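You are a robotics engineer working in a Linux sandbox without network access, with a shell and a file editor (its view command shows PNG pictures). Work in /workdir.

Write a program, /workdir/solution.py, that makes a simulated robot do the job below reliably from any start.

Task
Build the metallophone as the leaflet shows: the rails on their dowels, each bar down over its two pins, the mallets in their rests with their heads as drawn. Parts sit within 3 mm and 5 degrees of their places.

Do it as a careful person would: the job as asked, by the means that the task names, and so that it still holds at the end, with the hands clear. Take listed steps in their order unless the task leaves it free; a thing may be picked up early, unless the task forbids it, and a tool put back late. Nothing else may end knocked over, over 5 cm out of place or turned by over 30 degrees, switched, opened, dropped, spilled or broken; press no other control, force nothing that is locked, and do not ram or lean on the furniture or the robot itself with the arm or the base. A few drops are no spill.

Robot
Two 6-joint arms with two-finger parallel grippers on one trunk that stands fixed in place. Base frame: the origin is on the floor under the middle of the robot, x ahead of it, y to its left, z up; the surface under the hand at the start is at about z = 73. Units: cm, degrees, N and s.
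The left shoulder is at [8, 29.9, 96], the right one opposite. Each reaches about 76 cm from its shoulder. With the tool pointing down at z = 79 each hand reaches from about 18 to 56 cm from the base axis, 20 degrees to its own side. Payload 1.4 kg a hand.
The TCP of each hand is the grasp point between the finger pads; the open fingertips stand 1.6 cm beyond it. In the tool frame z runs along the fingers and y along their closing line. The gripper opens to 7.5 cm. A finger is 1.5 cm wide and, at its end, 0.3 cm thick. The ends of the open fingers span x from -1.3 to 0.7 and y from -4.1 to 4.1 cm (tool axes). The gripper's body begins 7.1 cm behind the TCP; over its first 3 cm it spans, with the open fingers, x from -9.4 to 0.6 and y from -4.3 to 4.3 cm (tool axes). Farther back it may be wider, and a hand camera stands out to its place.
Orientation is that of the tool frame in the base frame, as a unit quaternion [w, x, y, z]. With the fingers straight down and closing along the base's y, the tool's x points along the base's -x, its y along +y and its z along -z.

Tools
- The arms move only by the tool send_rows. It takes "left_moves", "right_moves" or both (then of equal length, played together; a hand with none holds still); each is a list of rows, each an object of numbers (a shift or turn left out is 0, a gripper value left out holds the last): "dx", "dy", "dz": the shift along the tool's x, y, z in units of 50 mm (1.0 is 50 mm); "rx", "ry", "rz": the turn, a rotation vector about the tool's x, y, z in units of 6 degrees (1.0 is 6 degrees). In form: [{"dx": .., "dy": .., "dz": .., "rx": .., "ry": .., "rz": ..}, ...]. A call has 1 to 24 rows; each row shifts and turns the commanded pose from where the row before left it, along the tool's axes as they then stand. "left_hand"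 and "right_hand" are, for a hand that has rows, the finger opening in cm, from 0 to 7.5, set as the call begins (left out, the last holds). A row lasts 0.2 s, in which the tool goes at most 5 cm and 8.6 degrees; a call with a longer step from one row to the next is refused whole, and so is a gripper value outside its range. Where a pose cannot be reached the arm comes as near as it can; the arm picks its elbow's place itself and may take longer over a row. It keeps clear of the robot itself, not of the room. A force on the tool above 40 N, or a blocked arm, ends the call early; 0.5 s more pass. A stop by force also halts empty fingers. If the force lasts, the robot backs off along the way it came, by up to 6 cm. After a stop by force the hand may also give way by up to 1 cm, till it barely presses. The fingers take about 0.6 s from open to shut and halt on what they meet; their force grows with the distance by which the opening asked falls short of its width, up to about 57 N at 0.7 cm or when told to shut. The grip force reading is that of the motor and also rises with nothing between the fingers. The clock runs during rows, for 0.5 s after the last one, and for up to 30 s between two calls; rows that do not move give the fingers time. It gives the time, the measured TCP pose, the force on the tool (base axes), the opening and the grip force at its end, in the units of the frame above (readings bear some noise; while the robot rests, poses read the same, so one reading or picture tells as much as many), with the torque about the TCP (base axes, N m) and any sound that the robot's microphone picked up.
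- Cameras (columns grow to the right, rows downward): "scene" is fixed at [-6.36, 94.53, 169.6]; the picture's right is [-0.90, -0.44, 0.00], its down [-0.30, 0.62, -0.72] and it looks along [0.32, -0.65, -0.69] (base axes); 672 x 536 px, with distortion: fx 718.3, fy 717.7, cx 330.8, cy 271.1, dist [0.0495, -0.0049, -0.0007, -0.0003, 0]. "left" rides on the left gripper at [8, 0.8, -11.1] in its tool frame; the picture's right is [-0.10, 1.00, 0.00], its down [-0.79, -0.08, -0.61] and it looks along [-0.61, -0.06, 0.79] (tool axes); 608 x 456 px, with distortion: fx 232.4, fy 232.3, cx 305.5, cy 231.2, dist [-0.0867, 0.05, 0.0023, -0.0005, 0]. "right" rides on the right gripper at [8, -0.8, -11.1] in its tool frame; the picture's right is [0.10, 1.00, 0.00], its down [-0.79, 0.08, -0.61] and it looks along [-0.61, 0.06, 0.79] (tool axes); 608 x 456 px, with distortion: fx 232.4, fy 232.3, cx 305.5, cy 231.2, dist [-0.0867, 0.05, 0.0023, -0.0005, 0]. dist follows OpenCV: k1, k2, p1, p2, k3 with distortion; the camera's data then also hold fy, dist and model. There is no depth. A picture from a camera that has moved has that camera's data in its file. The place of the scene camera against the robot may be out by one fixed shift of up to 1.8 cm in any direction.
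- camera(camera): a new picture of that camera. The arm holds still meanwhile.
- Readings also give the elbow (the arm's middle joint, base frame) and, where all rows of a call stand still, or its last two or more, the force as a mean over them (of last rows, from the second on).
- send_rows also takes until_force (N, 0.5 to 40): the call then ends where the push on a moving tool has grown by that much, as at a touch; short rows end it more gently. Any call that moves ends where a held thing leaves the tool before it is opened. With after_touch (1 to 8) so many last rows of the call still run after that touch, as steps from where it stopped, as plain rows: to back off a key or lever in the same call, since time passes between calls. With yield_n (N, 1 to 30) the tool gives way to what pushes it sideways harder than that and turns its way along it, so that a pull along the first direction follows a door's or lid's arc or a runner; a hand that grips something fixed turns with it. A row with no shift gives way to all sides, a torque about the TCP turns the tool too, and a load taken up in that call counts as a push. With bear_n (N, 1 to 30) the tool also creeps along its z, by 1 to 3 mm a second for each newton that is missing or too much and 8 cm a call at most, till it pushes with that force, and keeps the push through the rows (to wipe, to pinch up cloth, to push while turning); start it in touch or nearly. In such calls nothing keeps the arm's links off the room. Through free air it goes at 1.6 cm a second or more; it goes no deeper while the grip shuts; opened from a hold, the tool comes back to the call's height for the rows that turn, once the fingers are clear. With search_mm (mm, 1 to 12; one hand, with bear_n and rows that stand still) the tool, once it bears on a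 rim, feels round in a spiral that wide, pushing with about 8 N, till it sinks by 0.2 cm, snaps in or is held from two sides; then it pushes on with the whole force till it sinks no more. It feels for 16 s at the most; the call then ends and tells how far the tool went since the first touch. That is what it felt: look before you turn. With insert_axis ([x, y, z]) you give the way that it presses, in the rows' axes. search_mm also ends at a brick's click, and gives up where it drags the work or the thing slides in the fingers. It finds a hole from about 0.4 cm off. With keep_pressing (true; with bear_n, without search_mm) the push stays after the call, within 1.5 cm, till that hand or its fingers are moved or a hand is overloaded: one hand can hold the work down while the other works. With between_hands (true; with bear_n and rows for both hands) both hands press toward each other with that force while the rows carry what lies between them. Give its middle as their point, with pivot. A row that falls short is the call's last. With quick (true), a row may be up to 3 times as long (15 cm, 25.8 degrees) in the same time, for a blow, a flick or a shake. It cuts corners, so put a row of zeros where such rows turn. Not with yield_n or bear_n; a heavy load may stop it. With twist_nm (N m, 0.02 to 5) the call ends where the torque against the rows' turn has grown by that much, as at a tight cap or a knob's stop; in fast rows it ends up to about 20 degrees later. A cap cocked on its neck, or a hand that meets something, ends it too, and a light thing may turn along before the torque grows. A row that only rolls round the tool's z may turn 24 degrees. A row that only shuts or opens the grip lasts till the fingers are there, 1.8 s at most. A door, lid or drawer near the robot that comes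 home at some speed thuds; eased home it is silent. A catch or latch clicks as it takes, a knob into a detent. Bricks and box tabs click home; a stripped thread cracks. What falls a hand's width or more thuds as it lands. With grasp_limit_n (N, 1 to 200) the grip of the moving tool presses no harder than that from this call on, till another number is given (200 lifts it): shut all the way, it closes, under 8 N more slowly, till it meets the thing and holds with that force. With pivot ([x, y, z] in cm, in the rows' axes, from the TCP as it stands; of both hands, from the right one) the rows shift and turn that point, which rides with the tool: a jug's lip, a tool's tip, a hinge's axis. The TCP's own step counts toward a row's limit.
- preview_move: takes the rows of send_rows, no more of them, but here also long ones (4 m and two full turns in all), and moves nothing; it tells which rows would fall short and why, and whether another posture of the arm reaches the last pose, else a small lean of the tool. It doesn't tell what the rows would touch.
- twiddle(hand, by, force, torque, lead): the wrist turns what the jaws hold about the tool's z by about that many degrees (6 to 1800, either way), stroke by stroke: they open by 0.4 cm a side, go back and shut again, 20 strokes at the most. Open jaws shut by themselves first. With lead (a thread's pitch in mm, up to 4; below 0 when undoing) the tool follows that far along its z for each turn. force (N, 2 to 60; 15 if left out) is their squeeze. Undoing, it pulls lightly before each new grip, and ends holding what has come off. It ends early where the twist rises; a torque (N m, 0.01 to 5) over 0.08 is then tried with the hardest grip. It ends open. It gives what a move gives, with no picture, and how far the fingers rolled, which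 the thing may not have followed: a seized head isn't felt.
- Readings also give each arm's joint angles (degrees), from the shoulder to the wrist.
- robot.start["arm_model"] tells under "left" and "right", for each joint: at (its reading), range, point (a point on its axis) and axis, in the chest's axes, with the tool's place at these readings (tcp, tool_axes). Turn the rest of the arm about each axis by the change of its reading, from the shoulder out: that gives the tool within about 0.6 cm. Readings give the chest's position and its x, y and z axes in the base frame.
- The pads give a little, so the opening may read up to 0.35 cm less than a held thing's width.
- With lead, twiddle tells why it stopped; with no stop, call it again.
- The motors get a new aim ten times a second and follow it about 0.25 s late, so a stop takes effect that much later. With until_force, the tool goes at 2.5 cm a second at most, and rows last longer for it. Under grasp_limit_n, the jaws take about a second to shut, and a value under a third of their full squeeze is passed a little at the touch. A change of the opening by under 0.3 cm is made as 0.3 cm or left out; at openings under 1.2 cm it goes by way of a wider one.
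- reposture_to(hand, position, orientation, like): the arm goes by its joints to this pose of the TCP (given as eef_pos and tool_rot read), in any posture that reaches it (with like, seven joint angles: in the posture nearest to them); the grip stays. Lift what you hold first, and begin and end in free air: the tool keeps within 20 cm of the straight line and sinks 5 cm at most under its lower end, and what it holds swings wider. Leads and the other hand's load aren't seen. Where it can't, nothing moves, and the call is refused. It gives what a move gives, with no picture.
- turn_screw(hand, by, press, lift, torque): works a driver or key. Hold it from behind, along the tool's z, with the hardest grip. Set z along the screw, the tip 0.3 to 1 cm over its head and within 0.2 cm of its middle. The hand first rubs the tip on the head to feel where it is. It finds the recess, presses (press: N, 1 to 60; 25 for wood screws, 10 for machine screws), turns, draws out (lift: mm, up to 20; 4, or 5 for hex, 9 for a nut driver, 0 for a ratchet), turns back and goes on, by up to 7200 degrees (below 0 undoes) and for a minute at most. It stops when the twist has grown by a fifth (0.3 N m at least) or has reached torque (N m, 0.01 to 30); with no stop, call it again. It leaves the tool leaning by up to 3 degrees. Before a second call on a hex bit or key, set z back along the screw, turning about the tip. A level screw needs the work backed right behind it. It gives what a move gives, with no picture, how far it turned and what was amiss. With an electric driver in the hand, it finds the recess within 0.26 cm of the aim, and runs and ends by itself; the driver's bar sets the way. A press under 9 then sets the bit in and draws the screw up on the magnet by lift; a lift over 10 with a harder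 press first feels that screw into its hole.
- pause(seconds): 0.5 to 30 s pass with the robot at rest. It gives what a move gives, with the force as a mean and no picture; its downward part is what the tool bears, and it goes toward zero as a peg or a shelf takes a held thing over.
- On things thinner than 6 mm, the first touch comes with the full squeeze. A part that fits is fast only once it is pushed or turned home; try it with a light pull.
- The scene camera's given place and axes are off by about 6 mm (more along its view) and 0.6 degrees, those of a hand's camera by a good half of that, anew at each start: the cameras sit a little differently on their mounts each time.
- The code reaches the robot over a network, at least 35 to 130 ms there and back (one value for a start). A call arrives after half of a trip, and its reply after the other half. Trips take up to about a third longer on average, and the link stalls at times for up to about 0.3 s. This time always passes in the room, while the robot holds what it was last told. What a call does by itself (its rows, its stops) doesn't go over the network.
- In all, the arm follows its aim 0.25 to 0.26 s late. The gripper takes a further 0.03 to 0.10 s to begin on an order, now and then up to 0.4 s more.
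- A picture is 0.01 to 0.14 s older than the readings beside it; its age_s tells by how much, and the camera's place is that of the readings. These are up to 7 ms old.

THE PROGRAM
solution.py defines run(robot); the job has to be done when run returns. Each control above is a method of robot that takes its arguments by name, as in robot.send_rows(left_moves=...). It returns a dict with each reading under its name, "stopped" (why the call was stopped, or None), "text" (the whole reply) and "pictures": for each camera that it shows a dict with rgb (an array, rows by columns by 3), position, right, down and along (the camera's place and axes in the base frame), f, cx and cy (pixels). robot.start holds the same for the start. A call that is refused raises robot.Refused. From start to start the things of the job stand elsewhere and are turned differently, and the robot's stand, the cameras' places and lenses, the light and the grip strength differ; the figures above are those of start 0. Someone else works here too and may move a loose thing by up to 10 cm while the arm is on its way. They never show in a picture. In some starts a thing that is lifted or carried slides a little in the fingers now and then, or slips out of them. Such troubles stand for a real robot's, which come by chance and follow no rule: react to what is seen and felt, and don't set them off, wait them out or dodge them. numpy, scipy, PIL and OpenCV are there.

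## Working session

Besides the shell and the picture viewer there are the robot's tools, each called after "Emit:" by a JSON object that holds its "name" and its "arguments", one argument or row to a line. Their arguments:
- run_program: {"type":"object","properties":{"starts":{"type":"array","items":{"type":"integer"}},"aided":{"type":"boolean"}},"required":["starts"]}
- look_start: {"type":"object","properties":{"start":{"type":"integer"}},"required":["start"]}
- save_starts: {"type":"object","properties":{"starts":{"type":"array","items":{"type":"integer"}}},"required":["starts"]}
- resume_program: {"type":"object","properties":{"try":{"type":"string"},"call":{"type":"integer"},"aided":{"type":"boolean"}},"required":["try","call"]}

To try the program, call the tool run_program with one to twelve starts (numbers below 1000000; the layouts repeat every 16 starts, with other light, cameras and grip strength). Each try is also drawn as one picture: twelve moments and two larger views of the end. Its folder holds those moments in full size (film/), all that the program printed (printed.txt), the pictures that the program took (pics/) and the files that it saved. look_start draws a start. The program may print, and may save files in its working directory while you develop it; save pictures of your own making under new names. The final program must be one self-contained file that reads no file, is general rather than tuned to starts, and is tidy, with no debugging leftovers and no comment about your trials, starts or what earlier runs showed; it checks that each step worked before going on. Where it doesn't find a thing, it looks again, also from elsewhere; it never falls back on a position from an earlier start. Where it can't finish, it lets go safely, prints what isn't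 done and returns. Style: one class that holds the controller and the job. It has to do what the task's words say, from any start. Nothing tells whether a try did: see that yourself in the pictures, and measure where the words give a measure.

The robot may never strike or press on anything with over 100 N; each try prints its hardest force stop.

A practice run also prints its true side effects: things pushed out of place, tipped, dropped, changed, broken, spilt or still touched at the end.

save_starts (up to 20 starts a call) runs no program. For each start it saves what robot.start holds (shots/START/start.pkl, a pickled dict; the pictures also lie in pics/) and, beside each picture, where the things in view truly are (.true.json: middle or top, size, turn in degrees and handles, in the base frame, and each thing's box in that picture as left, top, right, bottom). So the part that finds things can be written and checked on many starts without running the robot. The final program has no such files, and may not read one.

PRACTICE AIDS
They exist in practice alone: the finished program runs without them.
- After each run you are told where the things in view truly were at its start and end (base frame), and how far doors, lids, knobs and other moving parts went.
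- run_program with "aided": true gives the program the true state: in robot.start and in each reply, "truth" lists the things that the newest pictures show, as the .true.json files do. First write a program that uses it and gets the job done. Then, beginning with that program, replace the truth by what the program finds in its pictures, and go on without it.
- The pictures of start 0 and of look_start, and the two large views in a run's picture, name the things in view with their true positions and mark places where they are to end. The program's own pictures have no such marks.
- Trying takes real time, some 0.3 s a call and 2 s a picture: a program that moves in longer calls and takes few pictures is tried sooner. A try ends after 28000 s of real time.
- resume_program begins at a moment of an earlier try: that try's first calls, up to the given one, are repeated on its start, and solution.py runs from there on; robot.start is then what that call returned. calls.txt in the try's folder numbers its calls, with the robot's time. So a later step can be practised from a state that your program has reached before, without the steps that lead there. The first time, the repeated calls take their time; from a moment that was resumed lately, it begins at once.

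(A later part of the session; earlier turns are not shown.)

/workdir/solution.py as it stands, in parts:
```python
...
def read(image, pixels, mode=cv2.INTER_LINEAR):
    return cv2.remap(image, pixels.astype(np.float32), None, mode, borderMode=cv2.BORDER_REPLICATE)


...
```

```bash
cd /workdir && cat src/e_control.py
```

```text
# ---------------------------------------------------------------- the controller and the job

PALETTE = [TABLE, BOARD, WOOD, DARK, (98, 62, 25), (53, 33, 14), FELT, HEAD, (235, 228, 210),
           *BAR_COLOURS.values()]
STOPOVER_COST = 8
FRICTION = np.array([0.17, 0.45, 0.35, 0.4, 0.25, 0.25])     # degrees by which each joint trails its aim


class Metallophone:
    def __init__(self, robot):
        self.robot = robot
        self.arms = [SimpleNamespace(hand=hand, mount=camera_mount(hand), joints=None, way=0.0, moments=[],
                                     calibration=0, arrivals=0, parked=True, load=None, grip=None)
                     for hand in SIDES]
        self.take_in(robot.start)
        self.start_afresh()
        self.board, self.box = make_board(), make_box()
        self.board.pose = np.eye(4)
        self.rails = [make_rail('rail') for _ in range(2)]
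        self.bars = [make_bar(index, name) for index, name in enumerate(BAR_COLOURS)]
        self.mallets = [make_mallet('mallet') for _ in range(2)]
        self.parts = self.rails + self.bars + self.mallets
        self.hindrances = {}
        self.anchor = np.eye(4)         # the board's frame in the base frame

    # ---- readings, and what they truly mean

    def take_in(self, reply):
        for arm in self.arms:
            w, *xyz = reply[arm.hand + '_tool_rot']
            arm.read = frame(Rotation.from_quat([*xyz, w]).as_matrix(), reply[arm.hand + '_eef_pos'])
            arm.opening = reply[arm.hand + '_width']
            angles, side = reply[arm.hand + '_joint angles'], SIDES[arm.hand]
            coarse = np.array([-side * angles[0], angles[1], angles[3], angles[4], side * (angles[5] - 90),
                               -side * angles[6]])
            fine = joints_at(arm.hand, arm.read)
            joints = fine if np.abs(fine - coarse).max() < 2 else coarse
            arm.way += 0 if arm.joints is None else np.abs(joints - arm.joints).sum()
            arm.joints = joints

    def moment(self, arm, joints, **more):
        by_joint, by_base = error_sources(arm.hand, joints)
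        return SimpleNamespace(joints=joints, way=arm.way, by_joint=by_joint, by_base=by_base, **more)

    def learn(self, arm, tool, cover):
        """Notes where a picture showed the tool to be, and fits the errors of the readings anew."""
        noise = cover + spread(0.01, 0.02)
        arm.moments = arm.moments[-80:] + [self.moment(arm, arm.joints, read=arm.read, tool=tool, noise=noise)]
        if sum(len(other.moments) for other in self.arms) <= 8:
            self.settle_anchor()
        for other in self.arms:
            if other.moments:
                kernel = error_kernel(other.moments, other.moments)
                for i, moment in enumerate(other.moments):
                    kernel[6 * i:6 * i + 6, 6 * i:6 * i + 6] += moment.noise
                other.precision = inv(kernel)
                other.weights = other.precision @ np.concatenate(
                    [twist(inv(m.read) @ self.anchor @ m.tool) for m in other.moments])

    def settle_anchor(self):
        """Puts the board, level, where the readings agree best with the pictures."""
        star = np.vstack([np.eye(3), -np.eye(3)]) * 8
        moments = [moment for arm in self.arms for moment in arm.moments]
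        seen, told = (np.vstack([apply(getattr(m, key), star) for m in moments]) for key in ('tool', 'read'))
        a, b = ((points - points.mean(0))[:, :2] @ (1, 1j) for points in (seen, told))
        self.anchor = shift(*told.mean(0)) @ turn(z=np.angle(np.vdot(a, b), deg=True)) @ shift(*-seen.mean(0))

    def reading_error(self, arm, joints):
        """The motion from the tool's pose as read to its true pose at these joints, and its covariance."""
        here = [self.moment(arm, joints)]
        if not arm.moments:
            return np.eye(4), error_kernel(here, here)
        link = error_kernel(here, arm.moments)
        return motion(link @ arm.weights), error_kernel(here, here) - link @ arm.precision @ link.T

    def tool(self, arm):
        return inv(self.anchor) @ arm.read @ self.reading_error(arm, arm.joints)[0]

    def aim(self, arm, tool):
        """The joints that truly bring the tool to this pose; nan beyond reach."""
        joints = arm.joints
        for _ in range(3):
            found = joints_at(arm.hand, self.anchor @ tool @ inv(self.reading_error(arm, joints)[0]))
            if np.isnan(found).any():
                found[1:4] = (70, 30, 80)
                joints, found = found, np.full(6, np.nan)
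            else:
                joints = found
        return found

    # ---- moving

    def start_afresh(self):
        """Takes the arms to be told to stay where they are, as they are after a stop."""
        for arm in self.arms:
            arm.sent = arm.read

    def play(self, arm, poses, opening=None, rest=0, **options):
        """Sends the tool through these poses (as read, one for each row). Tells whether it got there."""
        rows = []
        for pose in poses:
            whole = twist(inv(arm.sent) @ pose)
            count = int(max(norm(whole[:3]) / 4.8, norm(whole[3:]) / np.radians(8.3))) + 1
            marks = [motion(whole * i / count) for i in range(count + 1)]
            for a, b in zip(marks, marks[1:]):
                step = twist(inv(a) @ b) / np.repeat([5, np.radians(6)], 3)
                rows.append(dict(zip(('dx', 'dy', 'dz', 'rx', 'ry', 'rz'), step.tolist())))
            arm.sent = pose
        rows += [{}] * rest
        if opening is not None:
            options[arm.hand + '_hand'] = float(opening)
        for first in range(0, len(rows), 24):
            reply = self.robot.send_rows(**{arm.hand + '_moves': rows[first:first + 24]}, **options)
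            self.take_in(reply)
            if reply['stopped'] or 'out of reach' in reply['text']:
                self.start_afresh()
                return False
        return True

    def sweep(self, arm, start, end, pace):
        """Poses that lead from the joints start to the joints end, eased at both ends: the tool turns
        as the joints do, and goes straight as far as the arm's reach lets it."""
        a, b = tool_at(arm.hand, start), tool_at(arm.hand, end)
        count = int(1.5 * max(norm(b[:3, 3] - a[:3, 3]) / pace, np.abs(end - start).max() / 8)) + 1
        poses = []
        for share in 0.5 - 0.5 * np.cos(np.pi * np.arange(1, count + 1) / count):
            swung = tool_at(arm.hand, start + share * (end - start))
            straight = frame(swung[:3, :3], a[:3, 3] + share * (b[:3, 3] - a[:3, 3]))
            fits = (leeway(joints_at(arm.hand, straight)) > min(1, leeway(start), leeway(end))
                    and off_shoulder(arm.hand, straight) > min(9, off_shoulder(arm.hand, swung)))
            poses.append(straight if fits else swung)
        return poses

    def asked(self, arm):
        """The joints that the arm was last told to take."""
        joints = joints_at(arm.hand, arm.sent)
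        return arm.joints if np.isnan(joints).any() else joints

    def go(self, arm, tools, pace=3.5, **options):
        """Moves the tool through these true poses. Tells whether it got there."""
        joints = [self.asked(arm)] + [self.aim(arm, tool) for tool in tools]
        if (leeway(np.array(joints[1:])) < -1).any():
            return False
        arm.arrivals = 0
        return self.play(arm, [pose for a, b in zip(joints, joints[1:]) for pose in self.sweep(arm, a, b, pace)],
                         **options)

    def come_down(self, arm, tool, **options):
        """Comes down to this true pose from above. Each joint arrives from a known side, so that its
        friction and play can be allowed for; what is still amiss is made up for the next time."""
        end = self.aim(arm, tool)
        travel = end - self.aim(arm, shift(z=1) @ tool)
        if np.isnan(travel).any() or leeway(end) < -1:
            return False
        if not arm.arrivals:
            arm.sides = np.where(travel > -0.03, 1, -1)
        lead = arm.sides * np.maximum(arm.sides * travel + FRICTION, 2 * FRICTION + 0.4)
        poses = [tool_at(arm.hand, end + arm.sides * FRICTION - share * lead) for share in (1, 1, 0.65, 0.3, 0.1, 0)]
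        if not self.play(arm, poses, rest=1, **options):
            return False
        arm.arrivals += 1
        amiss = twist(inv(tool_at(arm.hand, end)) @ arm.read)
        if norm(amiss[:3]) < 1.5:
            arm.sent = arm.sent @ motion(max(0.85 / arm.arrivals, 0.35) * amiss)
        return True

    def nudge(self, arm, move, pace=0.25, circling=0.0, **options):
        """Goes on by this small motion from where the tool stands, in small circles if asked."""
        tool, start = self.tool(arm), self.asked(arm)
        travel = self.aim(arm, move @ tool) - self.aim(arm, tool)
        if np.isnan(travel).any():
            return False
        count = 20 if circling else int(norm((move @ tool - tool)[:3, 3]) / pace) + 1
        poses = []
        for row in range(1, count + 1):
            radius = circling * min(1, row / 3, (count - row) / 5)
            poses.append(shift(radius * np.cos(row * np.pi / 4), radius * np.sin(row * np.pi / 4))
                         @ tool_at(arm.hand, start + travel * row / count))
        return self.play(arm, poses, rest=1, **options)

    def sink(self, arm, depth, **options):
        return self.nudge(arm, shift(z=-depth), **options)

    def within_reach(self, arm, tool):
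        """This pose, leant about the TCP and drawn in as far as the arm needs to hold it with ease."""
        outward = unit(np.r_[(tool[:3, 3] - apply(inv(self.anchor), (6, 30 * SIDES[arm.hand], 96)))[:2], 0])
        for step in range(16):
            lean = turn(*2 * step * np.cross(outward, (0, 0, 1)))
            eased = frame((lean @ tool)[:3, :3], tool[:3, 3] - 0.15 * step * outward)
            if leeway(self.aim(arm, eased)) > 2:
                return eased
        return tool

    def bulk(self, arm):
        """Points on the hand and on what it holds, in the tool's frame."""
        points = hand_points(arm.opening)
        return np.vstack([points, placed(arm.grip, load_points(arm.load))]) if arm.load else points

    def off_platform(self, tool, points):
        """The room between these points, which ride with the tool, and the platform under the arms."""
        return room(placed(self.anchor @ tool, points), [PLATFORM])

    def in_view(self, arm, tool, points):
        """Whether the hand's camera sees these points past the platform."""
        eye = (self.anchor @ tool @ arm.mount)[:3, 3]
        depth = cast([PLATFORM], eye, apply(self.anchor, points) - eye)[0]
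        return (depth > 1).all()

    def transfer(self, arm, tool, opening=None):
        """Goes up, across and down to this pose, no higher than it takes to clear what is in the way."""
        start, bulk, things = self.tool(arm), self.bulk(arm), self.standing()
        wanted = min(1.5, self.off_platform(start, bulk), self.off_platform(tool, bulk)) - 0.2
        for height in np.arange(3 if arm.load else 9, 18, 1.5):
            ends = [self.within_reach(arm, shift(z=max(0, height - placed(pose, bulk)[:, 2].min())) @ pose)
                    for pose in (start, tool)]
            joints = [self.aim(arm, pose) for pose in ends]
            if np.isnan(joints).any():
                return False
            error = self.reading_error(arm, np.mean(joints, axis=0))[0]
            path = [inv(self.anchor) @ pose @ error for pose in self.sweep(arm, *joints, 3)]
            if all(room(placed(pose, bulk), things) > 1 and self.off_platform(pose, bulk) > wanted for pose in path):
                break
        if opening is not None and start[2, 3] < ends[0][2, 3] - 1:
            if not self.go(arm, ends[:1]):
                return False
            ends = ends[1:]
        arrived = self.go(arm, ends + [tool], pace=2.5 if arm.load else 4, opening=opening, rest=1)
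        if norm(twist(inv(arm.sent) @ arm.read) * (1, 1, 1, 20, 20, 20)) > 1.3:
            arm.sent = arm.read
        return arrived

    def travel(self, arm, tool, opening=None):
        """Gets the other hand out of the way, and takes this one to a pose."""
        for other in self.arms:
            if other is not arm:
                self.park(other)
        arm.parked = False
        return self.transfer(arm, tool, opening)

    def park(self, arm):
        """Takes the hand up and aside."""
        if not arm.parked:
            away = inv(self.anchor) @ shift(26, 40 * SIDES[arm.hand], 98) @ turn(y=-10) @ DOWN
            arm.parked = self.transfer(arm, away)

    # ---- looking

    def standing(self, *but):
        """The things whose places are known, less these and what the hands hold."""
        but += tuple(arm.load for arm in self.arms)
        return [thing for thing in [self.board, self.box] + self.parts
                if thing.pose is not None and not any(thing is other for other in but)]

    def picture(self, arm):
        tool = self.tool(arm)
        view = make_view(self.robot.camera(camera=arm.hand)['pictures'][arm.hand], None)
        if arm.opening > WIDEST - 0.2 and arm.calibration < 0.85:
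            self.calibrate(arm, view)
        view.pose = tool @ arm.mount
        view.screens = [posed(arm.load, tool @ arm.grip)] if arm.load else []
        view.hidden = hand_shadow(view, tool, arm.opening) | platform_shadow(view, self.anchor @ view.pose)
        return view

    def locate(self, arm, view, things, slack=0.0):
        """Finds from these things where the camera truly stood. Tells whether that worked."""
        tool = view.pose @ inv(arm.mount)
        doubt = 1.5 * self.reading_error(arm, arm.joints)[1] + spread(0.1 + slack, 0.2 + slack)
        fit = match_things(view, things, view.screens, tool, doubt)
        if not fit or fit.met.sum() < 80:
            return False
        fixed = fit.met[fit.edges.owner < 2]
        expected = norm(fit.twist[:3]) < 0.4 and norm(fit.twist[3:]) < np.radians(1)
        if fit.score < (0.5 if expected else 0.6) and (fixed.sum() < 80 or fixed.mean() < 0.58):
            return False
        view.pose = inv(fit.move) @ view.pose
        self.learn(arm, view.pose @ inv(arm.mount), fit.cover)
        return True

    def follow_box(self, view, things):
        """Notes where a picture shows the box, with what is seated on it: it may have been moved."""
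        built = [thing for thing in things if thing is self.box or thing.seated]
        others = [thing for thing in things if thing is not self.box and not thing.seated] + view.screens
        searches = [(np.eye(4), 0.05, 0.15), (np.eye(4), 0.5, 1.5), (np.eye(4), 3, 5)]
        searches += [(turn(z=way) @ shift(7) @ turn(z=-way), 2.5, 6) for way in range(0, 360, 45)]
        best = None
        for away, cm, degrees in searches:
            doubt = spread(np.array([cm, cm, 0.001]), np.array([0.001, 0.001, degrees]))
            fit = match_things(view, [posed(thing, away @ thing.pose) for thing in built], others,
                               away @ self.box.pose, doubt)
            if not fit or len(fit.met) < (400 if away[:3, 3].any() else 170):
                if not best:
                    break
            elif not best or fit.score > max(best.score + 0.1, 0.65):
                best, best.move = fit, fit.move @ away
            if best.score > 0.55:
                for thing in [self.box] + [part for part in self.parts if part.seated]:
                    thing.pose = best.move @ thing.pose
                return best

    def orient(self, arm, view, *but):
        """Finds where the camera and the box stood, trusting all but these things. Tells whether that worked."""
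        things = self.standing(*but)
        view.screens += [thing for thing in but if thing.pose is not None]
        located = self.locate(arm, view, things)
        self.follow_box(view, things)
        return located or any(self.locate(arm, view, things, slack) for slack in (0.2, 1))

    def look(self, arm, *but):
        """A picture whose camera's true place is known, or None."""
        view = self.picture(arm)
        return view if self.orient(arm, view, *but) else None

    def calibrate(self, arm, view):
        """Finds from the outlines of the open fingers how the camera sits on the hand."""
        own = SimpleNamespace(**{**vars(view), 'pose': camera_mount(arm.hand), 'hidden': view.hidden & False})
        fit = match(own, lambda move: finger_edges(move, arm.opening), own.pose,
                    spread(np.array([0.25, 0.25, 0.45]), 0.2))
        if fit and fit.score > max(arm.calibration, 0.5):
            mount = inv(fit.move) @ own.pose
            for moment in arm.moments:
                moment.tool = moment.tool @ arm.mount @ inv(mount)
            arm.mount, arm.calibration = mount, fit.score

    def find_board(self, arm, view):
        """Searches a picture for the board, and sets the board's frame by it."""
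        view.pose = arm.read @ arm.mount
        rgb, seen = plan_view(view, (0, -70), (90, 140), 73.9, 1.0)
        evidence = seen * (2 * likeness(rgb, BOARD, [TABLE, HEAD, (60, 40, 28)]) - 1)
        for _, x, y, yaw in best_fits(evidence, (0, -70), 1.0, oblong(17, 39, 3), 52, np.arange(-40, 41, 4), 3):
            self.anchor = level(x, y, 73.9, yaw)
            view.pose = self.tool(arm) @ arm.mount
            if self.locate(arm, view, [self.board, self.box], slack=1.0):
                return True
        return False

    def survey(self):
        """Finds the board, and on it as many of the parts as the first pictures show."""
        self.box.pose = shift(5.8)
        for x, y, pitch in ((26, 18, 20), (30, 14, 5), (22, 30, 30), (34, 25, 25)):
            for arm in self.arms:
                joints = joints_at(arm.hand, shift(x, y * SIDES[arm.hand], 103) @ turn(y=-pitch) @ DOWN)
                self.play(arm, self.sweep(arm, self.asked(arm), joints, 4), opening=WIDEST, rest=1)
                arm.parked = False
            if any(self.find_board(arm, self.picture(arm)) for arm in self.arms):
                break
        else:
            return False
        views = [self.look_at(np.array([x, y * SIDES[arm.hand], 1]), arm, pitch=0)
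                 for arm in self.arms for x, y in ((-10, 15), (7, 25))]
        for part in self.parts:
            fits = best_first(fit for view in views if view for fit in self.guesses(view, part, rolls=[0]))
            if fits and fits[0].merit > 0.85:
                part.pose = self.settled(fits[0].view, part, fits[0], reach=3)
        return True

    def look_at(self, point, arm=None, pitch=10, yaw=0, unlike=()):
        """A picture of this point from above, from elsewhere than these pictures if that can be; or None."""
        choices, hand = [], hand_points(WIDEST)
        for arm, lean, swing in itertools.product([arm] if arm else self.arms, range(-30, 61, 10), range(-75, 76, 25)):
            tool = (shift(*point) @ turn(z=yaw + swing) @ turn(y=-lean) @ DOWN
                    @ shift(*np.array([7.8, 0, -25.9]) - arm.mount[:3, 3]))
            joints = joints_at(arm.hand, self.anchor @ tool)
            if (leeway(joints) > 3 and tool[2, 3] > 9 and not beyond_board(placed(tool, hand))
                    and self.off_platform(tool, hand) > 1.5 and off_shoulder(arm.hand, self.anchor @ tool) > 9):
                hidden = sum(not self.in_view(arm, tool, [point - (nearer, 0, 0)]) for nearer in (0, 3, 6))
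                alike = sum(max(0, 1 - norm((tool @ arm.mount - view.pose)[:3, 3]) / 18) for view in unlike)
                choices.append((abs(lean - pitch) + 0.6 * abs(swing) + 0.2 * abs(joints[0]) + 25 * hidden
                                + 100 * alike, arm, tool))
        for _, arm, tool in sorted(choices, key=lambda choice: choice[0])[:2]:
            if self.travel(arm, self.within_reach(arm, tool), WIDEST):
                return self.look(arm)

    # ---- finding the parts

    def balanced(self, view):
        """The picture in the colours that the kit has in white light, going by the bare wood."""
        if not hasattr(view, 'gain'):
            points = grid(np.arange(-16, 17, 1.0), np.arange(-38, 39, 1.0), [0])
            points = points[in_sight(view, project(view, points))]
            colours = cast(self.standing(), view.pose[:3, 3], unit(points - view.pose[:3, 3]))[2]
            bare = (colours == BOARD).all(1) | (colours == WOOD).all(1)
            view.gain = 1 if bare.sum() < 20 else np.median(
                colours[bare] / (read(view.rgb, project(view, points[bare])[None])[0] + 1), axis=0)
        return SimpleNamespace(**{**vars(view), 'rgb': view.rgb * np.float32(view.gain)})

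    def inspect(self, view, part, pose, doubt, pivot=None):
        """Fits a part to a picture near this pose, within the doubt about its own axes or the pivot's.
        Gives the fit, with the pose found, or None."""
        fit = match_things(view, [posed(part, pose)], self.standing(part), pose if pivot is None else pivot, doubt)
        if fit:
            fit.pose = fit.move @ pose
        return fit

    def colouring(self, view, part, pose):
        """How well a picture shows the part's colour at this pose (0 to 1); 0 if much of it is hidden."""
        eye = view.pose[:3, 3]
        above = unit(apply(inv(pose), eye)[1:] - (0, part.section[1]))[1] > 0.25
        length, width, height, colour = part.patches[0 if above else -1]
        if part.kind == 'mallet':
            points = grid(np.linspace(8.7, 9.4, 4), np.linspace(-0.35, 0.35, 4), [0])
        else:
            points = grid(np.linspace(0.4 - length, length - 0.4, 30), (-0.6 * width, 0.6 * width), [height])
        points = apply(pose, points)
        pixels = project(view, points)
        shown = in_sight(view, pixels) & (cast(self.standing(part), eye, points - eye)[0] > 0.98)
        if shown.mean() < 0.55:
            return 0
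        return likeness(read(self.balanced(view).rgb, pixels[None]), colour, PALETTE)[0, shown].mean()

    def judge(self, view, part, pose, doubt):
        """A fit of a part with its merit, for its edges, for its ends, pins and holes, and for its colour.
        None if the colour isn't seen there, or if the part's twin lies there."""
        fit = self.inspect(view, part, pose, doubt)
        colour = self.colouring(view, part, fit.pose) if fit else 0
        twins = [other for other in self.standing(part) if other.name == part.name]
        if colour > 0.25 and room(placed(fit.pose, load_points(part)), twins) > -0.3:
            details = fit.met[np.abs(fit.edges.along @ fit.pose[:3, 0]) < 0.999]
            oddity = np.interp(abs(banking(fit.pose)), (5, 20, 70, 85), (0, 0.04, 0.04, 0.02))
            fit.merit = 0.5 * fit.score + 0.5 * details.sum() / (len(details) + 3) + 0.2 * colour - oddity
            fit.view = view
            return fit

    def candidates(self, view, part, patch, height):
        """Places (x, y, yaw) in the plane at this height where a picture may show this patch of a part."""
        corner, step, (length, width, _, colour) = (-32, -54), 0.3, patch
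        rgb, seen = plan_view(self.balanced(view), corner, (62, 108), height, step)
        evidence, template = seen * likeness(rgb, colour, PALETTE), oblong(length, width, 0.8)
        if part.kind == 'mallet':
            heads = best_fits(evidence, corner, step, template, 3, [0], 4)
            return [(*apply(level(x, y, 0, yaw), (-9.05, 0, 0))[:2], yaw) for score, x, y, _ in heads if score > 0.2
                    for yaw in shaft_directions(view, (x, y, height))]
        found = best_fits(evidence, corner, step, template, length + 2, np.arange(0, 180, 3), 3)
        return [place for score, *place in found if score > 0.22]

    def guesses(self, view, part, rolls=(0, 90, -90, 30, -30, 60, -60)):
        """Fits of a part wherever a picture may show it, flat or rolled over; the best first."""
        eye, others, fits = view.pose[:3, 3], self.standing(part), []
        sides = zip(part.patches, ([0] if part.kind == 'mallet' else rolls, (180, 90, -90) if any(rolls) else ()))
        for (patch, rolls), height in itertools.product(sides, (1.4, 5)):
            for (x, y, yaw), roll in itertools.product(self.candidates(view, part, patch, height), rolls):
                ray = np.array([x, y, height]) - eye
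                for _ in range(3):
                    pose = lying(part, x, y, yaw, others, roll)
                    x, y, _ = eye + ray * (apply(pose, (0, 0, patch[2]))[2] - eye[2]) / ray[2]
                sight = np.r_[unit(ray) @ pose[:3, :3], 0, 0, 0]
                doubt = spread(np.array([0.6, 0.3, 0.4 if roll else 0.1]), np.array([8 if roll % 90 else 3, 3, 2.5]))
                fits.append(self.judge(view, part, pose, doubt + 0.5 * np.outer(sight, sight)))
            if any(fit and fit.merit > 0.95 for fit in fits):
                break
        return best_first(fits)

    def agreed(self, part, guess, views):
        """A guess, fitted to the picture that it comes from and to the one of these that best bears it out.
        Its merit is the mean in the two."""
        pairs = []
        for view in views:
            second = view is not guess.view and self.judge(view, part, guess.pose, 6 * guess.cover + spread(0.12, 1.5))
            first = second and self.judge(guess.view, part, second.pose, spread(0.04, 0.3))
            if first:
                second.merit = (first.merit + second.merit) / 2
                pairs.append(second)
        return max(pairs, key=lambda fit: fit.merit, default=None)

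    def settled(self, view, part, fit, reach=0.5):
        """The pose of a fit, set down on what is under it if that is near and the picture agrees."""
        roll = 90 * quarters(part, fit.pose)
        rest = lying(part, *fit.pose[:2, 3], heading(fit.pose), self.standing(part), roll)
        doubt = spread(np.array([0.4, 0.4, 0.01]), np.array([0.05, 0.05, 1.5]))
        resting = (np.abs(bearings(part, rest) - bearings(part, fit.pose)).max() < reach
                   and self.inspect(view, part, rest, doubt, rest @ turn(x=-roll)))
        sunken = fit.pose[2, 3] < rest[2, 3] and abs(banking(fit.pose) - roll) < 8
        pose = resting.pose if resting and resting.score > fit.score - (0.2 if sunken else 0.04) else fit.pose
        return lettered(view, part, pose) if part.kind == 'bar' else pose

    def find(self, part):
        """Looks for a part where it was last, then all over the board and beside it, until two pictures
        agree on its pose. Tells whether it was found."""
        last = np.eye(4) if part.pose is None else part.pose
        part.pose, part.searches = None, part.searches + 1
        spots = grid((-10, 7), (-30, -10, 10, 30), [1])
        spots = list(spots[np.argsort(norm(spots[:, :2] - last[:2, 3], axis=1))])
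        spots = [np.r_[last[:2, 3], 1]] * 3 + spots + [spot * (2, 1.4, 1) for spot in spots]
        views, guesses, found = [], [], []
        while spots and len(views) < 24:
            view = self.look_at(spots.pop(0), yaw=30 * (part.searches % 3 - 1), unlike=views[-3:])
            if not view:
                continue
            new = self.guesses(view, part) + [self.judge(view, part, last, spread(0.3, 2))]
            new = [guess for guess in best_first(new)[:5] if guess.merit > 0.65]
            found = best_first(found + [self.agreed(part, guess, views) for guess in new]
                               + [self.agreed(part, guess, [view]) for guess in guesses[:8]])
            if found and found[0].merit > max(0.86 - 0.012 * len(views), 0.76):
                break
            if new and new[0].merit > max([0.75] + [guess.merit for guess in guesses]):
                spots.insert(0, np.r_[new[0].pose[:2, 3], 1])
            views, guesses = views + [view], best_first(guesses + new)
        if found and found[0].merit > 0.72:
            part.pose = self.settled(found[0].view, part, found[0])
        return part.pose is not None
```

```bash
cd /workdir && sed -n '34,50p;88,120p;176,196p' runs/029_start99/printed.txt | cut -c1-200; echo; sed -n '28,50p' runs/029_start105/printed.txt | cut -c1-200
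```

```text
 54  118   watch True w4.07 cam 0.74/736 d0.07/0.1 0.80 slip 0.10/0.3  F2
 54  118  route rail left final c5 t14/15 l31/12   0s
 56  122   watch True w4.07 cam 0.77/688 d0.12/0.2 box 0.77 0.3,-0.6,0.0 0.76 slip 0.03/0.3 off [ 0.8 -1.4 34.8 -0.  -1.5 34.2] F2
 58  125   watch True w4.07 cam 0.75/704 d0.05/0.1 box 0.74 0.3,-0.5,0.0 0.73 slip 0.01/0.3 off [-1.3  0.6 17.4 -0.1  0.6 17.4] F0
 60  128   watch True w4.07 cam 0.76/717 d0.03/0.0 box 0.74 0.3,-0.5,0.0 0.73 slip 0.01/0.2 off [ 0.4  0.4 14.6 -1.8  0.3 13.6] F1
 62  131   watch True w4.07 cam 0.75/710 d0.04/0.1 box 0.74 0.3,-0.4,0.0 0.72 slip 0.01/0.1 off [-0.  -0.4 14.3  0.  -0.4 13.4] F0
 62  131   lower
 64  134   watch True w4.07 cam 0.76/688 d0.06/0.1 box 0.75 0.2,-0.4,0.0 0.72 slip 0.02/0.1 off [ 2.7 -0.8 12.2  2.4 -0.8 12. ] F4
 64  134   CIRCLE
 66  139   watch True w4.07 cam 0.76/671 d0.02/0.1 box 0.76 0.2,-0.4,0.0 0.74 slip 0.03/0.4 off [ 6.8 -1.3 12.2  4.  -1.4 12.3] F2
 66  139   LOWER FAILED
 68  142   watch True w4.07 cam 0.75/698 d0.07/0.1 box 0.73 0.2,-0.3,0.0 0.74 slip 0.02/0.1 off [ 0.9  2.1 21.1 -0.6  2.  16.4] F1
 70  145   watch True w4.07 cam 0.76/686 d0.03/0.0 box 0.75 0.2,-0.3,-0.0 0.73 slip 0.00/0.0 off [-0.6 -0.6 21.6 -1.  -0.6 21.2] F1
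 72  148   watch True w4.07 cam 0.76/709 d0.01/0.0 box 0.75 0.2,-0.2,-0.0 0.74 slip 0.02/0.1 off [-0.2 -1.8 14.2 -0.2 -1.8 14.3] F1
 74  151   watch True w4.07 cam 0.75/668 d0.01/0.1 box 0.74 0.2,-0.2,0.0 0.73 slip 0.01/0.0 off [ 0.5 -0.2 18.6  0.8 -0.2 20.4] F1
 74  151   lower
 76  154   watch True w4.07 cam 0.77/737 d0.06/0.1 box 0.76 0.1,-0.2,-0.0 0.76 slip 0.01/0.0 off [0.8 0.5 8.1 0.1 0.5 9.2] F1
148  292   watch True w2.10 cam 0.77/711 d0.05/0.1 box 0.75 0.4,0.2,0.0 0.71 0.73 slip 0.05/0.1 off [-0.7  0.4  0.4 -0.7  0.4  0.7] F4
151  296   confirm orange bar True True cam 0.76/765 d0.09/0.1 box 0.74 0.4,0.2,0.1 0.74 0.75 [ 0.3  0.2 -0.   0.3  0.3 -0. ]
151  296 ROUTE yellow bar right STOP [-14. -12.   0.] -90 c13 t6/6 l10/33   6s
155  314   recheck True cam 0.76/400 d0.49/0.7 0.84 0.82 [-0.08 -0.05  0.    0.    0.01 -0.06]
157  317   recheck False cam 0.79/340 d0.21/0.3 0.68 [ 0.  0.  0.  0. -0. -0.]
157  317 FIND yellow bar [ 13.64 -28.49   1.2 ]
160  324   guesses 160 cam 0.72/483 d0.17/0.3 box 0.74 0.4,0.3,0.0 0.96 [ 13.8 -28.6   1. ]@-8 | 0.95 [ 13.8 -28.6   1. ]@-1 | 0.94 [ 13.7 -28.5   1.1]@3
162  331   guesses 162 cam 0.73/555 d0.33/0.6 box 0.75 0.2,0.3,0.0 0.93 [ 13.7 -28.6   1.2]@-1 | 0.83 [ 13.3 -28.6   1.1]@-14 | 0.65 [ 13.  -28.3   1.1]@35
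162  331   spot yellow bar 0.94 [ 13.63 -28.55   1.2 ] 90 slope 0 bank -0 160
162  331  PICK FAILED 7.5
162  331 ROUTE yellow bar right STOP [-12.  -4.   0.] 60 c14 t26/26 l14/36   4s
165  344   recheck True cam 0.75/646 d0.14/0.2 box 0.71 0.0,0.5,-0.1 0.80 0.81 [ 0.09 -0.01  0.    0.   -0.   -0.06]
167  346   recheck True cam 0.74/573 d0.25/0.2 box 0.66 -0.2,0.7,-0.1 0.80 0.79 [ 0.02  0.02  0.    0.   -0.    0.01]
170  353   shut True 2.1 amiss [-0.16  0.08  0.1 ] 
172  355   watch True w2.10 cam 0.74/501 d0.07/0.1 0.81 slip 0.15/0.4  F1
172  355  route yellow bar right STOP [-12.  -4.   0.] 60 c12 t26/27 l13/36   1s
175  363   watch True w2.10 cam 0.65/378 d0.19/0.4 box 0.64 -0.2,0.7,-0.1 0.79 slip 0.06/0.1  F1
180  371   recheck True cam 0.67/326 d0.28/0.2 box 0.66 -0.3,0.6,-0.2 0.84 0.84 [ 0.05 -0.39 -0.   -0.    0.   -1.16]
180  371 ROUTE yellow bar left final c1 t20/20 l14/18 flush  0s
185  384   recheck False cam 0.60/283 d0.15/0.4 box 0.60 -0.2,0.6,-0.2 0.07 [-0.  0.  0. -0.  0.  0.]
185  384 FIND yellow bar [-11.64  -4.16  -0.  ]
188  389   guesses 188 cam 0.77/1027 d0.08/0.1 box 0.71 -0.1,0.5,-0.1 0.95 [-12.8   2.1  -0.1]@0 | 0.95 [-12.8   2.1  -0.1]@0 | 0.91 [-13.1   1.9   0.5]@16
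190  394   guesses 190 cam 0.77/897 d0.28/0.6 box 0.77 0.0,0.2,-0.0 
194  406   guesses 194 cam 0.76/827 d0.31/0.3 box 0.72 -0.0,0.2,-0.0 0.98 [-12.8   2.1  -0.2]@-1 | 0.97 [-12.6   1.5   0.4]@-5 | 0.90 [-12.7   2.   -0.1]@16
194  406   spot yellow bar 0.96 [-12.7    1.92  -0.  ] 59 slope -0 bank -0 194
194  406  PICK FAILED 7.5
194  406 ROUTE yellow bar left final c1 t20/20 l20/18 flush  0s
199  422   recheck True cam 0.61/252 d0.17/0.2 box 0.60 0.1,0.2,-0.0 0.86 0.86 [-0.08  0.42  0.    0.   -0.01 -0.45]
201  424   recheck True cam 0.66/208 d0.35/0.2 box 0.67 0.0,0.2,-0.0 0.84 0.83 [ 0.14 -0.37 -0.    0.    0.01  0.24]
204  430   shut True 2.08 amiss [0.04 0.08 0.08] flush
206  433   watch True w2.08 cam 0.65/214 d0.20/0.2 box 0.66 -0.0,0.2,-0.0 0.79 slip 0.02/0.3  F1
206  433  route yellow bar left final c0 t20/20 l20/17   0s
208  438   watch True w2.08 cam 0.74/905 d0.06/0.0 box 0.73 -0.0,0.2,-0.0 0.72 slip 0.02/0.1 off [-3.3 -2.6 34.7 -3.3 -2.9 34.6] F2
311  619   recheck True cam 0.77/568 d0.17/0.2 box 0.73 -0.6,0.7,0.0 0.82 0.82 [ 0.02  0.    0.    0.    0.   -0.03]
314  626   shut True 2.1 amiss [-0.19  0.04 -0.07] 
316  628   watch True w2.10 cam 0.75/490 d0.04/0.2 box 0.68 -0.5,0.8,0.0 0.81 slip 0.06/0.3  F1
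316  628  route purple bar right final c0 t30/30 l23/11   0s
   !! 317 stopped in row 5 (right hand): the held thing left the tool; the commanded pose is now the measured one clock: 629.7 left_eef_pos: [25.8, 39.08, 98.2] left_tool_rot: [0.067, -0.018, 0.998, -
317  630   TRAVEL FAILED [ 8.39 -9.45  9.62]
317  630  SEAT FAILED
317  630 DROPPED 0.0
319  633 FIND purple bar [  7.53 -28.4    9.01]
321  638   guesses 321 cam 0.78/916 d0.08/0.1 box 0.78 -0.5,0.8,0.0 1.02 [  7.3 -28.7   1.2]@0 | 1.01 [  7.2 -28.7   1.2]@3 | 0.94 [  7.5 -28.7   1.1]@-24
323  645   guesses 323 cam 0.78/739 d0.05/0.1 box 0.77 -0.4,0.9,0.1 1.03 [  7.5 -28.7   1.1]@-0 | 1.03 [  7.5 -28.7   1.1]@0 | 0.85 [  6.3 -28.9   1.6]@41
323  645   spot purple bar 1.03 [  7.24 -28.71   1.2 ] 98 slope -0 bank 0 323
323  645 ROUTE purple bar right final c1 t30/30 l23/12   0s
326  655   recheck True cam 0.78/832 d0.10/0.2 box 0.77 -0.3,1.0,0.1 0.84 0.84 [ 0.04 -0.05 -0.   -0.    0.   -0.48]
328  657   recheck True cam 0.79/627 d0.21/0.2 box 0.78 -0.3,1.0,0.1 0.84 0.83 [ 0.   -0.02  0.    0.    0.    0.02]
331  664   shut True 2.12 amiss [-0.11  0.05  0.16] 
333  666   watch True w2.12 cam 0.79/614 d0.07/0.2 box 0.80 -0.2,1.0,0.0 0.78 slip 0.21/0.2  F1
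333  666  route purple bar right final c0 t30/30 l22/11   0s
336  674   watch True w2.12 cam 0.77/1068 d0.04/0.2 box 0.76 -0.2,1.0,0.0 0.71 0.71 slip 0.08/0.2 off [-2.  -1.1 31.4 -2.  -1.7 31.8] F5
338  677   watch True w2.12 cam 0.75/1021 d0.13/0.1 box 0.73 -0.2,1.0,0.0 0.76 slip 0.03/0.3 off [-1.  -0.7 19.4 -1.  -0.9 20. ] F7
340  680   watch True w2.12 cam 0.75/1009 d0.10/0.1 box 0.74 -0.3,1.0,0.0 0.77 slip 0.03/0.2 off [ 0.4  2.  18.4  0.4  1.8 18.5] F0

 39   91 ROUTE rail right final c6 t0/0 l29/13   0s
 42   97   recheck True cam 0.78/720 d0.09/0.2 0.84 0.84 [ 0.02 -0.02 -0.    0.    0.    0.  ]
 44   99   recheck True cam 0.79/667 d0.05/0.1 0.83 0.83 [-0.   -0.02 -0.    0.    0.   -0.02]
 47  105   shut True 4.07 amiss [-0.05  0.09 -0.01] 
 49  108   watch True w4.07 cam 0.80/644 d0.14/0.3 0.76 slip 0.05/0.2  F2
 49  108  route rail right final c6 t0/0 l30/12   0s
   !! 50 stopped in row 7 (right hand): the held thing left the tool; the commanded pose is now the measured one clock: 110.7 left_eef_pos: [26.2, 41.77, 97.85] left_tool_rot: [0.121, -0.001, 0.993, 0
 50  111   TRAVEL FAILED [ 6.27 -3.83  9.93]
 50  111  SEAT FAILED
 50  111 DROPPED 0.0
 52  114 FIND rail [-5.79 -0.06  4.92]
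 54  116   guesses 54 cam 0.79/1266 d0.10/0.2 box 0.75 0.5,-0.3,0.1 1.03 [-9.5 -0.5  0. ]@1 | 0.97 [-9.3 -0.5  0. ]@-8 | 0.85 [-9.6 -0.5  0.1]@13
 56  123   guesses 56 cam 0.75/1111 d0.07/0.2 box 0.64 0.6,-0.3,0.1 0.93 [-9.5 -0.6 -0.1]@2 | 0.93 [-9.5 -0.6 -0.1]@2 | 0.91 [-9.8 -0.6  0. ]@13
 56  123   spot rail 0.98 [-9.54 -0.54 -0.  ] 91 slope 0 bank 0 56
 56  123 ROUTE rail right final c5 t10/10 l32/21   0s
 58  135   recheck True cam 0.77/864 d0.08/0.2 box 0.58 0.7,-0.3,0.1 0.83 0.83 [ 0.01 -0.03  0.   -0.   -0.    0.02]
 60  138   recheck True cam 0.75/692 d0.13/0.2 0.81 0.82 [ 0.03  0.01 -0.   -0.    0.   -0.01]
 63  144   shut True 4.07 amiss [ 0.1   0.02 -0.03] 
 65  146   watch True w4.07 cam 0.76/732 d0.06/0.0 0.76 slip 0.20/0.7  F1
 65  146  route rail right final c5 t9/9 l32/20   0s
 67  150   watch True w4.07 cam 0.78/797 d0.09/0.3 box 0.78 0.7,-0.3,0.1 0.79 slip 0.07/0.4 off [ 0.9  1.8 33.5  0.9  1.8 35.9] F2
 69  153   watch True w4.07 cam 0.77/830 d0.17/0.2 box 0.77 0.5,-0.2,0.2 0.75 slip 0.03/0.2 off [ 1.2 -1.8 18.8 -0.  -1.8 20.7] F1
 71  156   watch True w4.07 cam 0.77/851 d0.03/0.0 box 0.78 0.5,-0.2,0.2 0.79 slip 0.01/0.2 off [-0.6  0.1 15.9 -0.7  0.1 14.7] F2
```

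View /workdir/runs/029_start99/film.png

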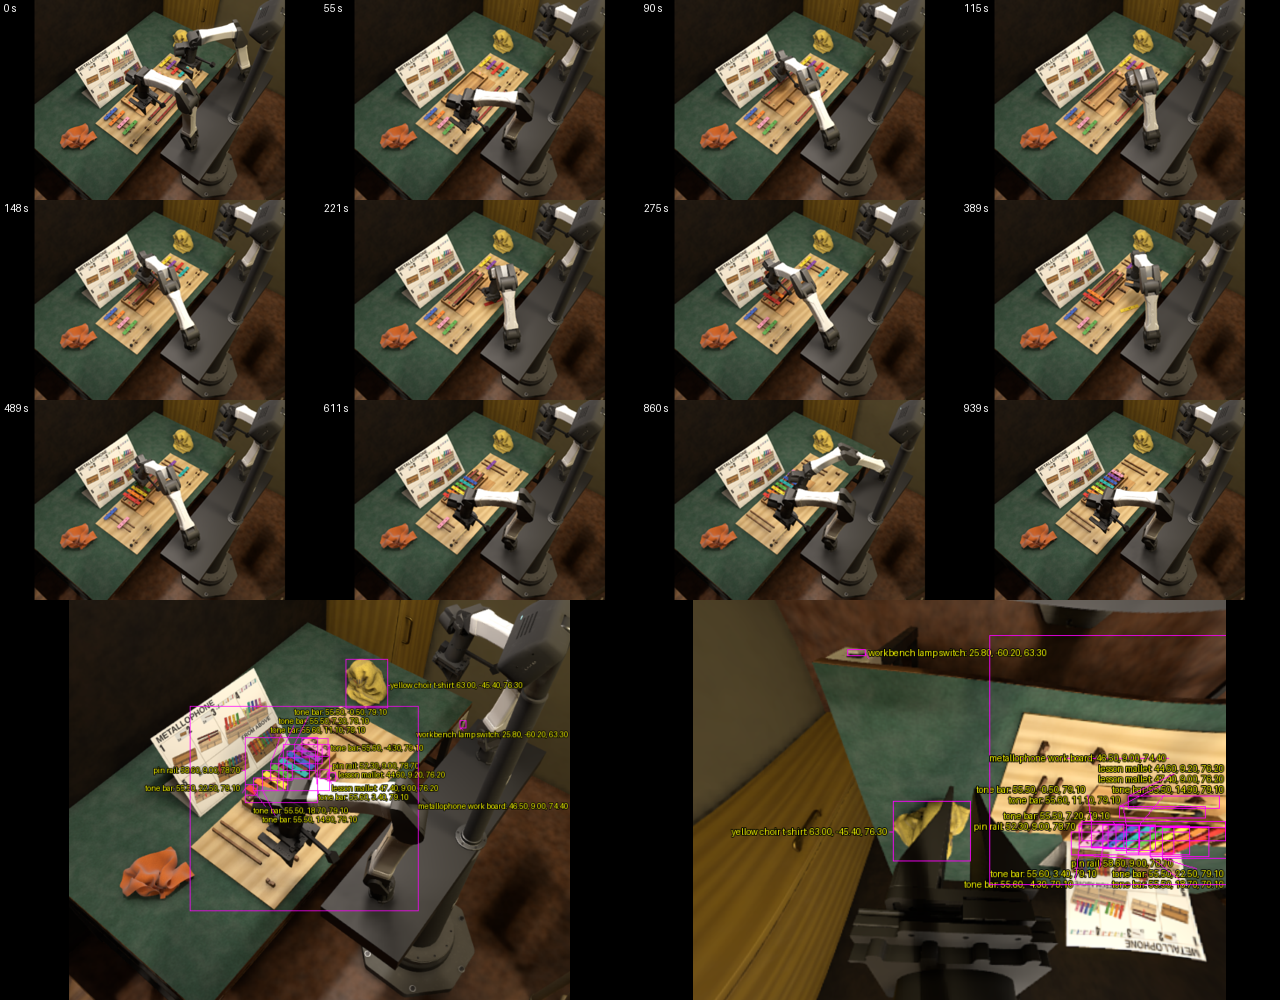

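```bash
cd /workdir && cat src/*.py > solution.py && python -c "import ast;ast.parse(open('solution.py').read())" && python -m pyflakes solution.py 2>&1 | head; grep -nE "open\(|pickle|truth|imwrite|\.save\(|print\(|^class |^import|^from" solution.py; md5sum solution.py; wc -l solution.py
```

```text
python3.13: No module named pyflakes
8:import itertools
9:from types import SimpleNamespace
11:import cv2
12:import numpy as np
13:from numpy.linalg import inv, norm
14:from scipy.spatial.transform import Rotation
750:class Metallophone:
1701:                print('The work board was not found.')
1703:            print('The work was broken off:', trouble)
1710:        print('Not in place: ' + ', '.join(missing) + '.' if missing else 'The metallophone is built.')
14986cb56d1ff0fc9af731614ceb2512  solution.py
1714 solution.py
```

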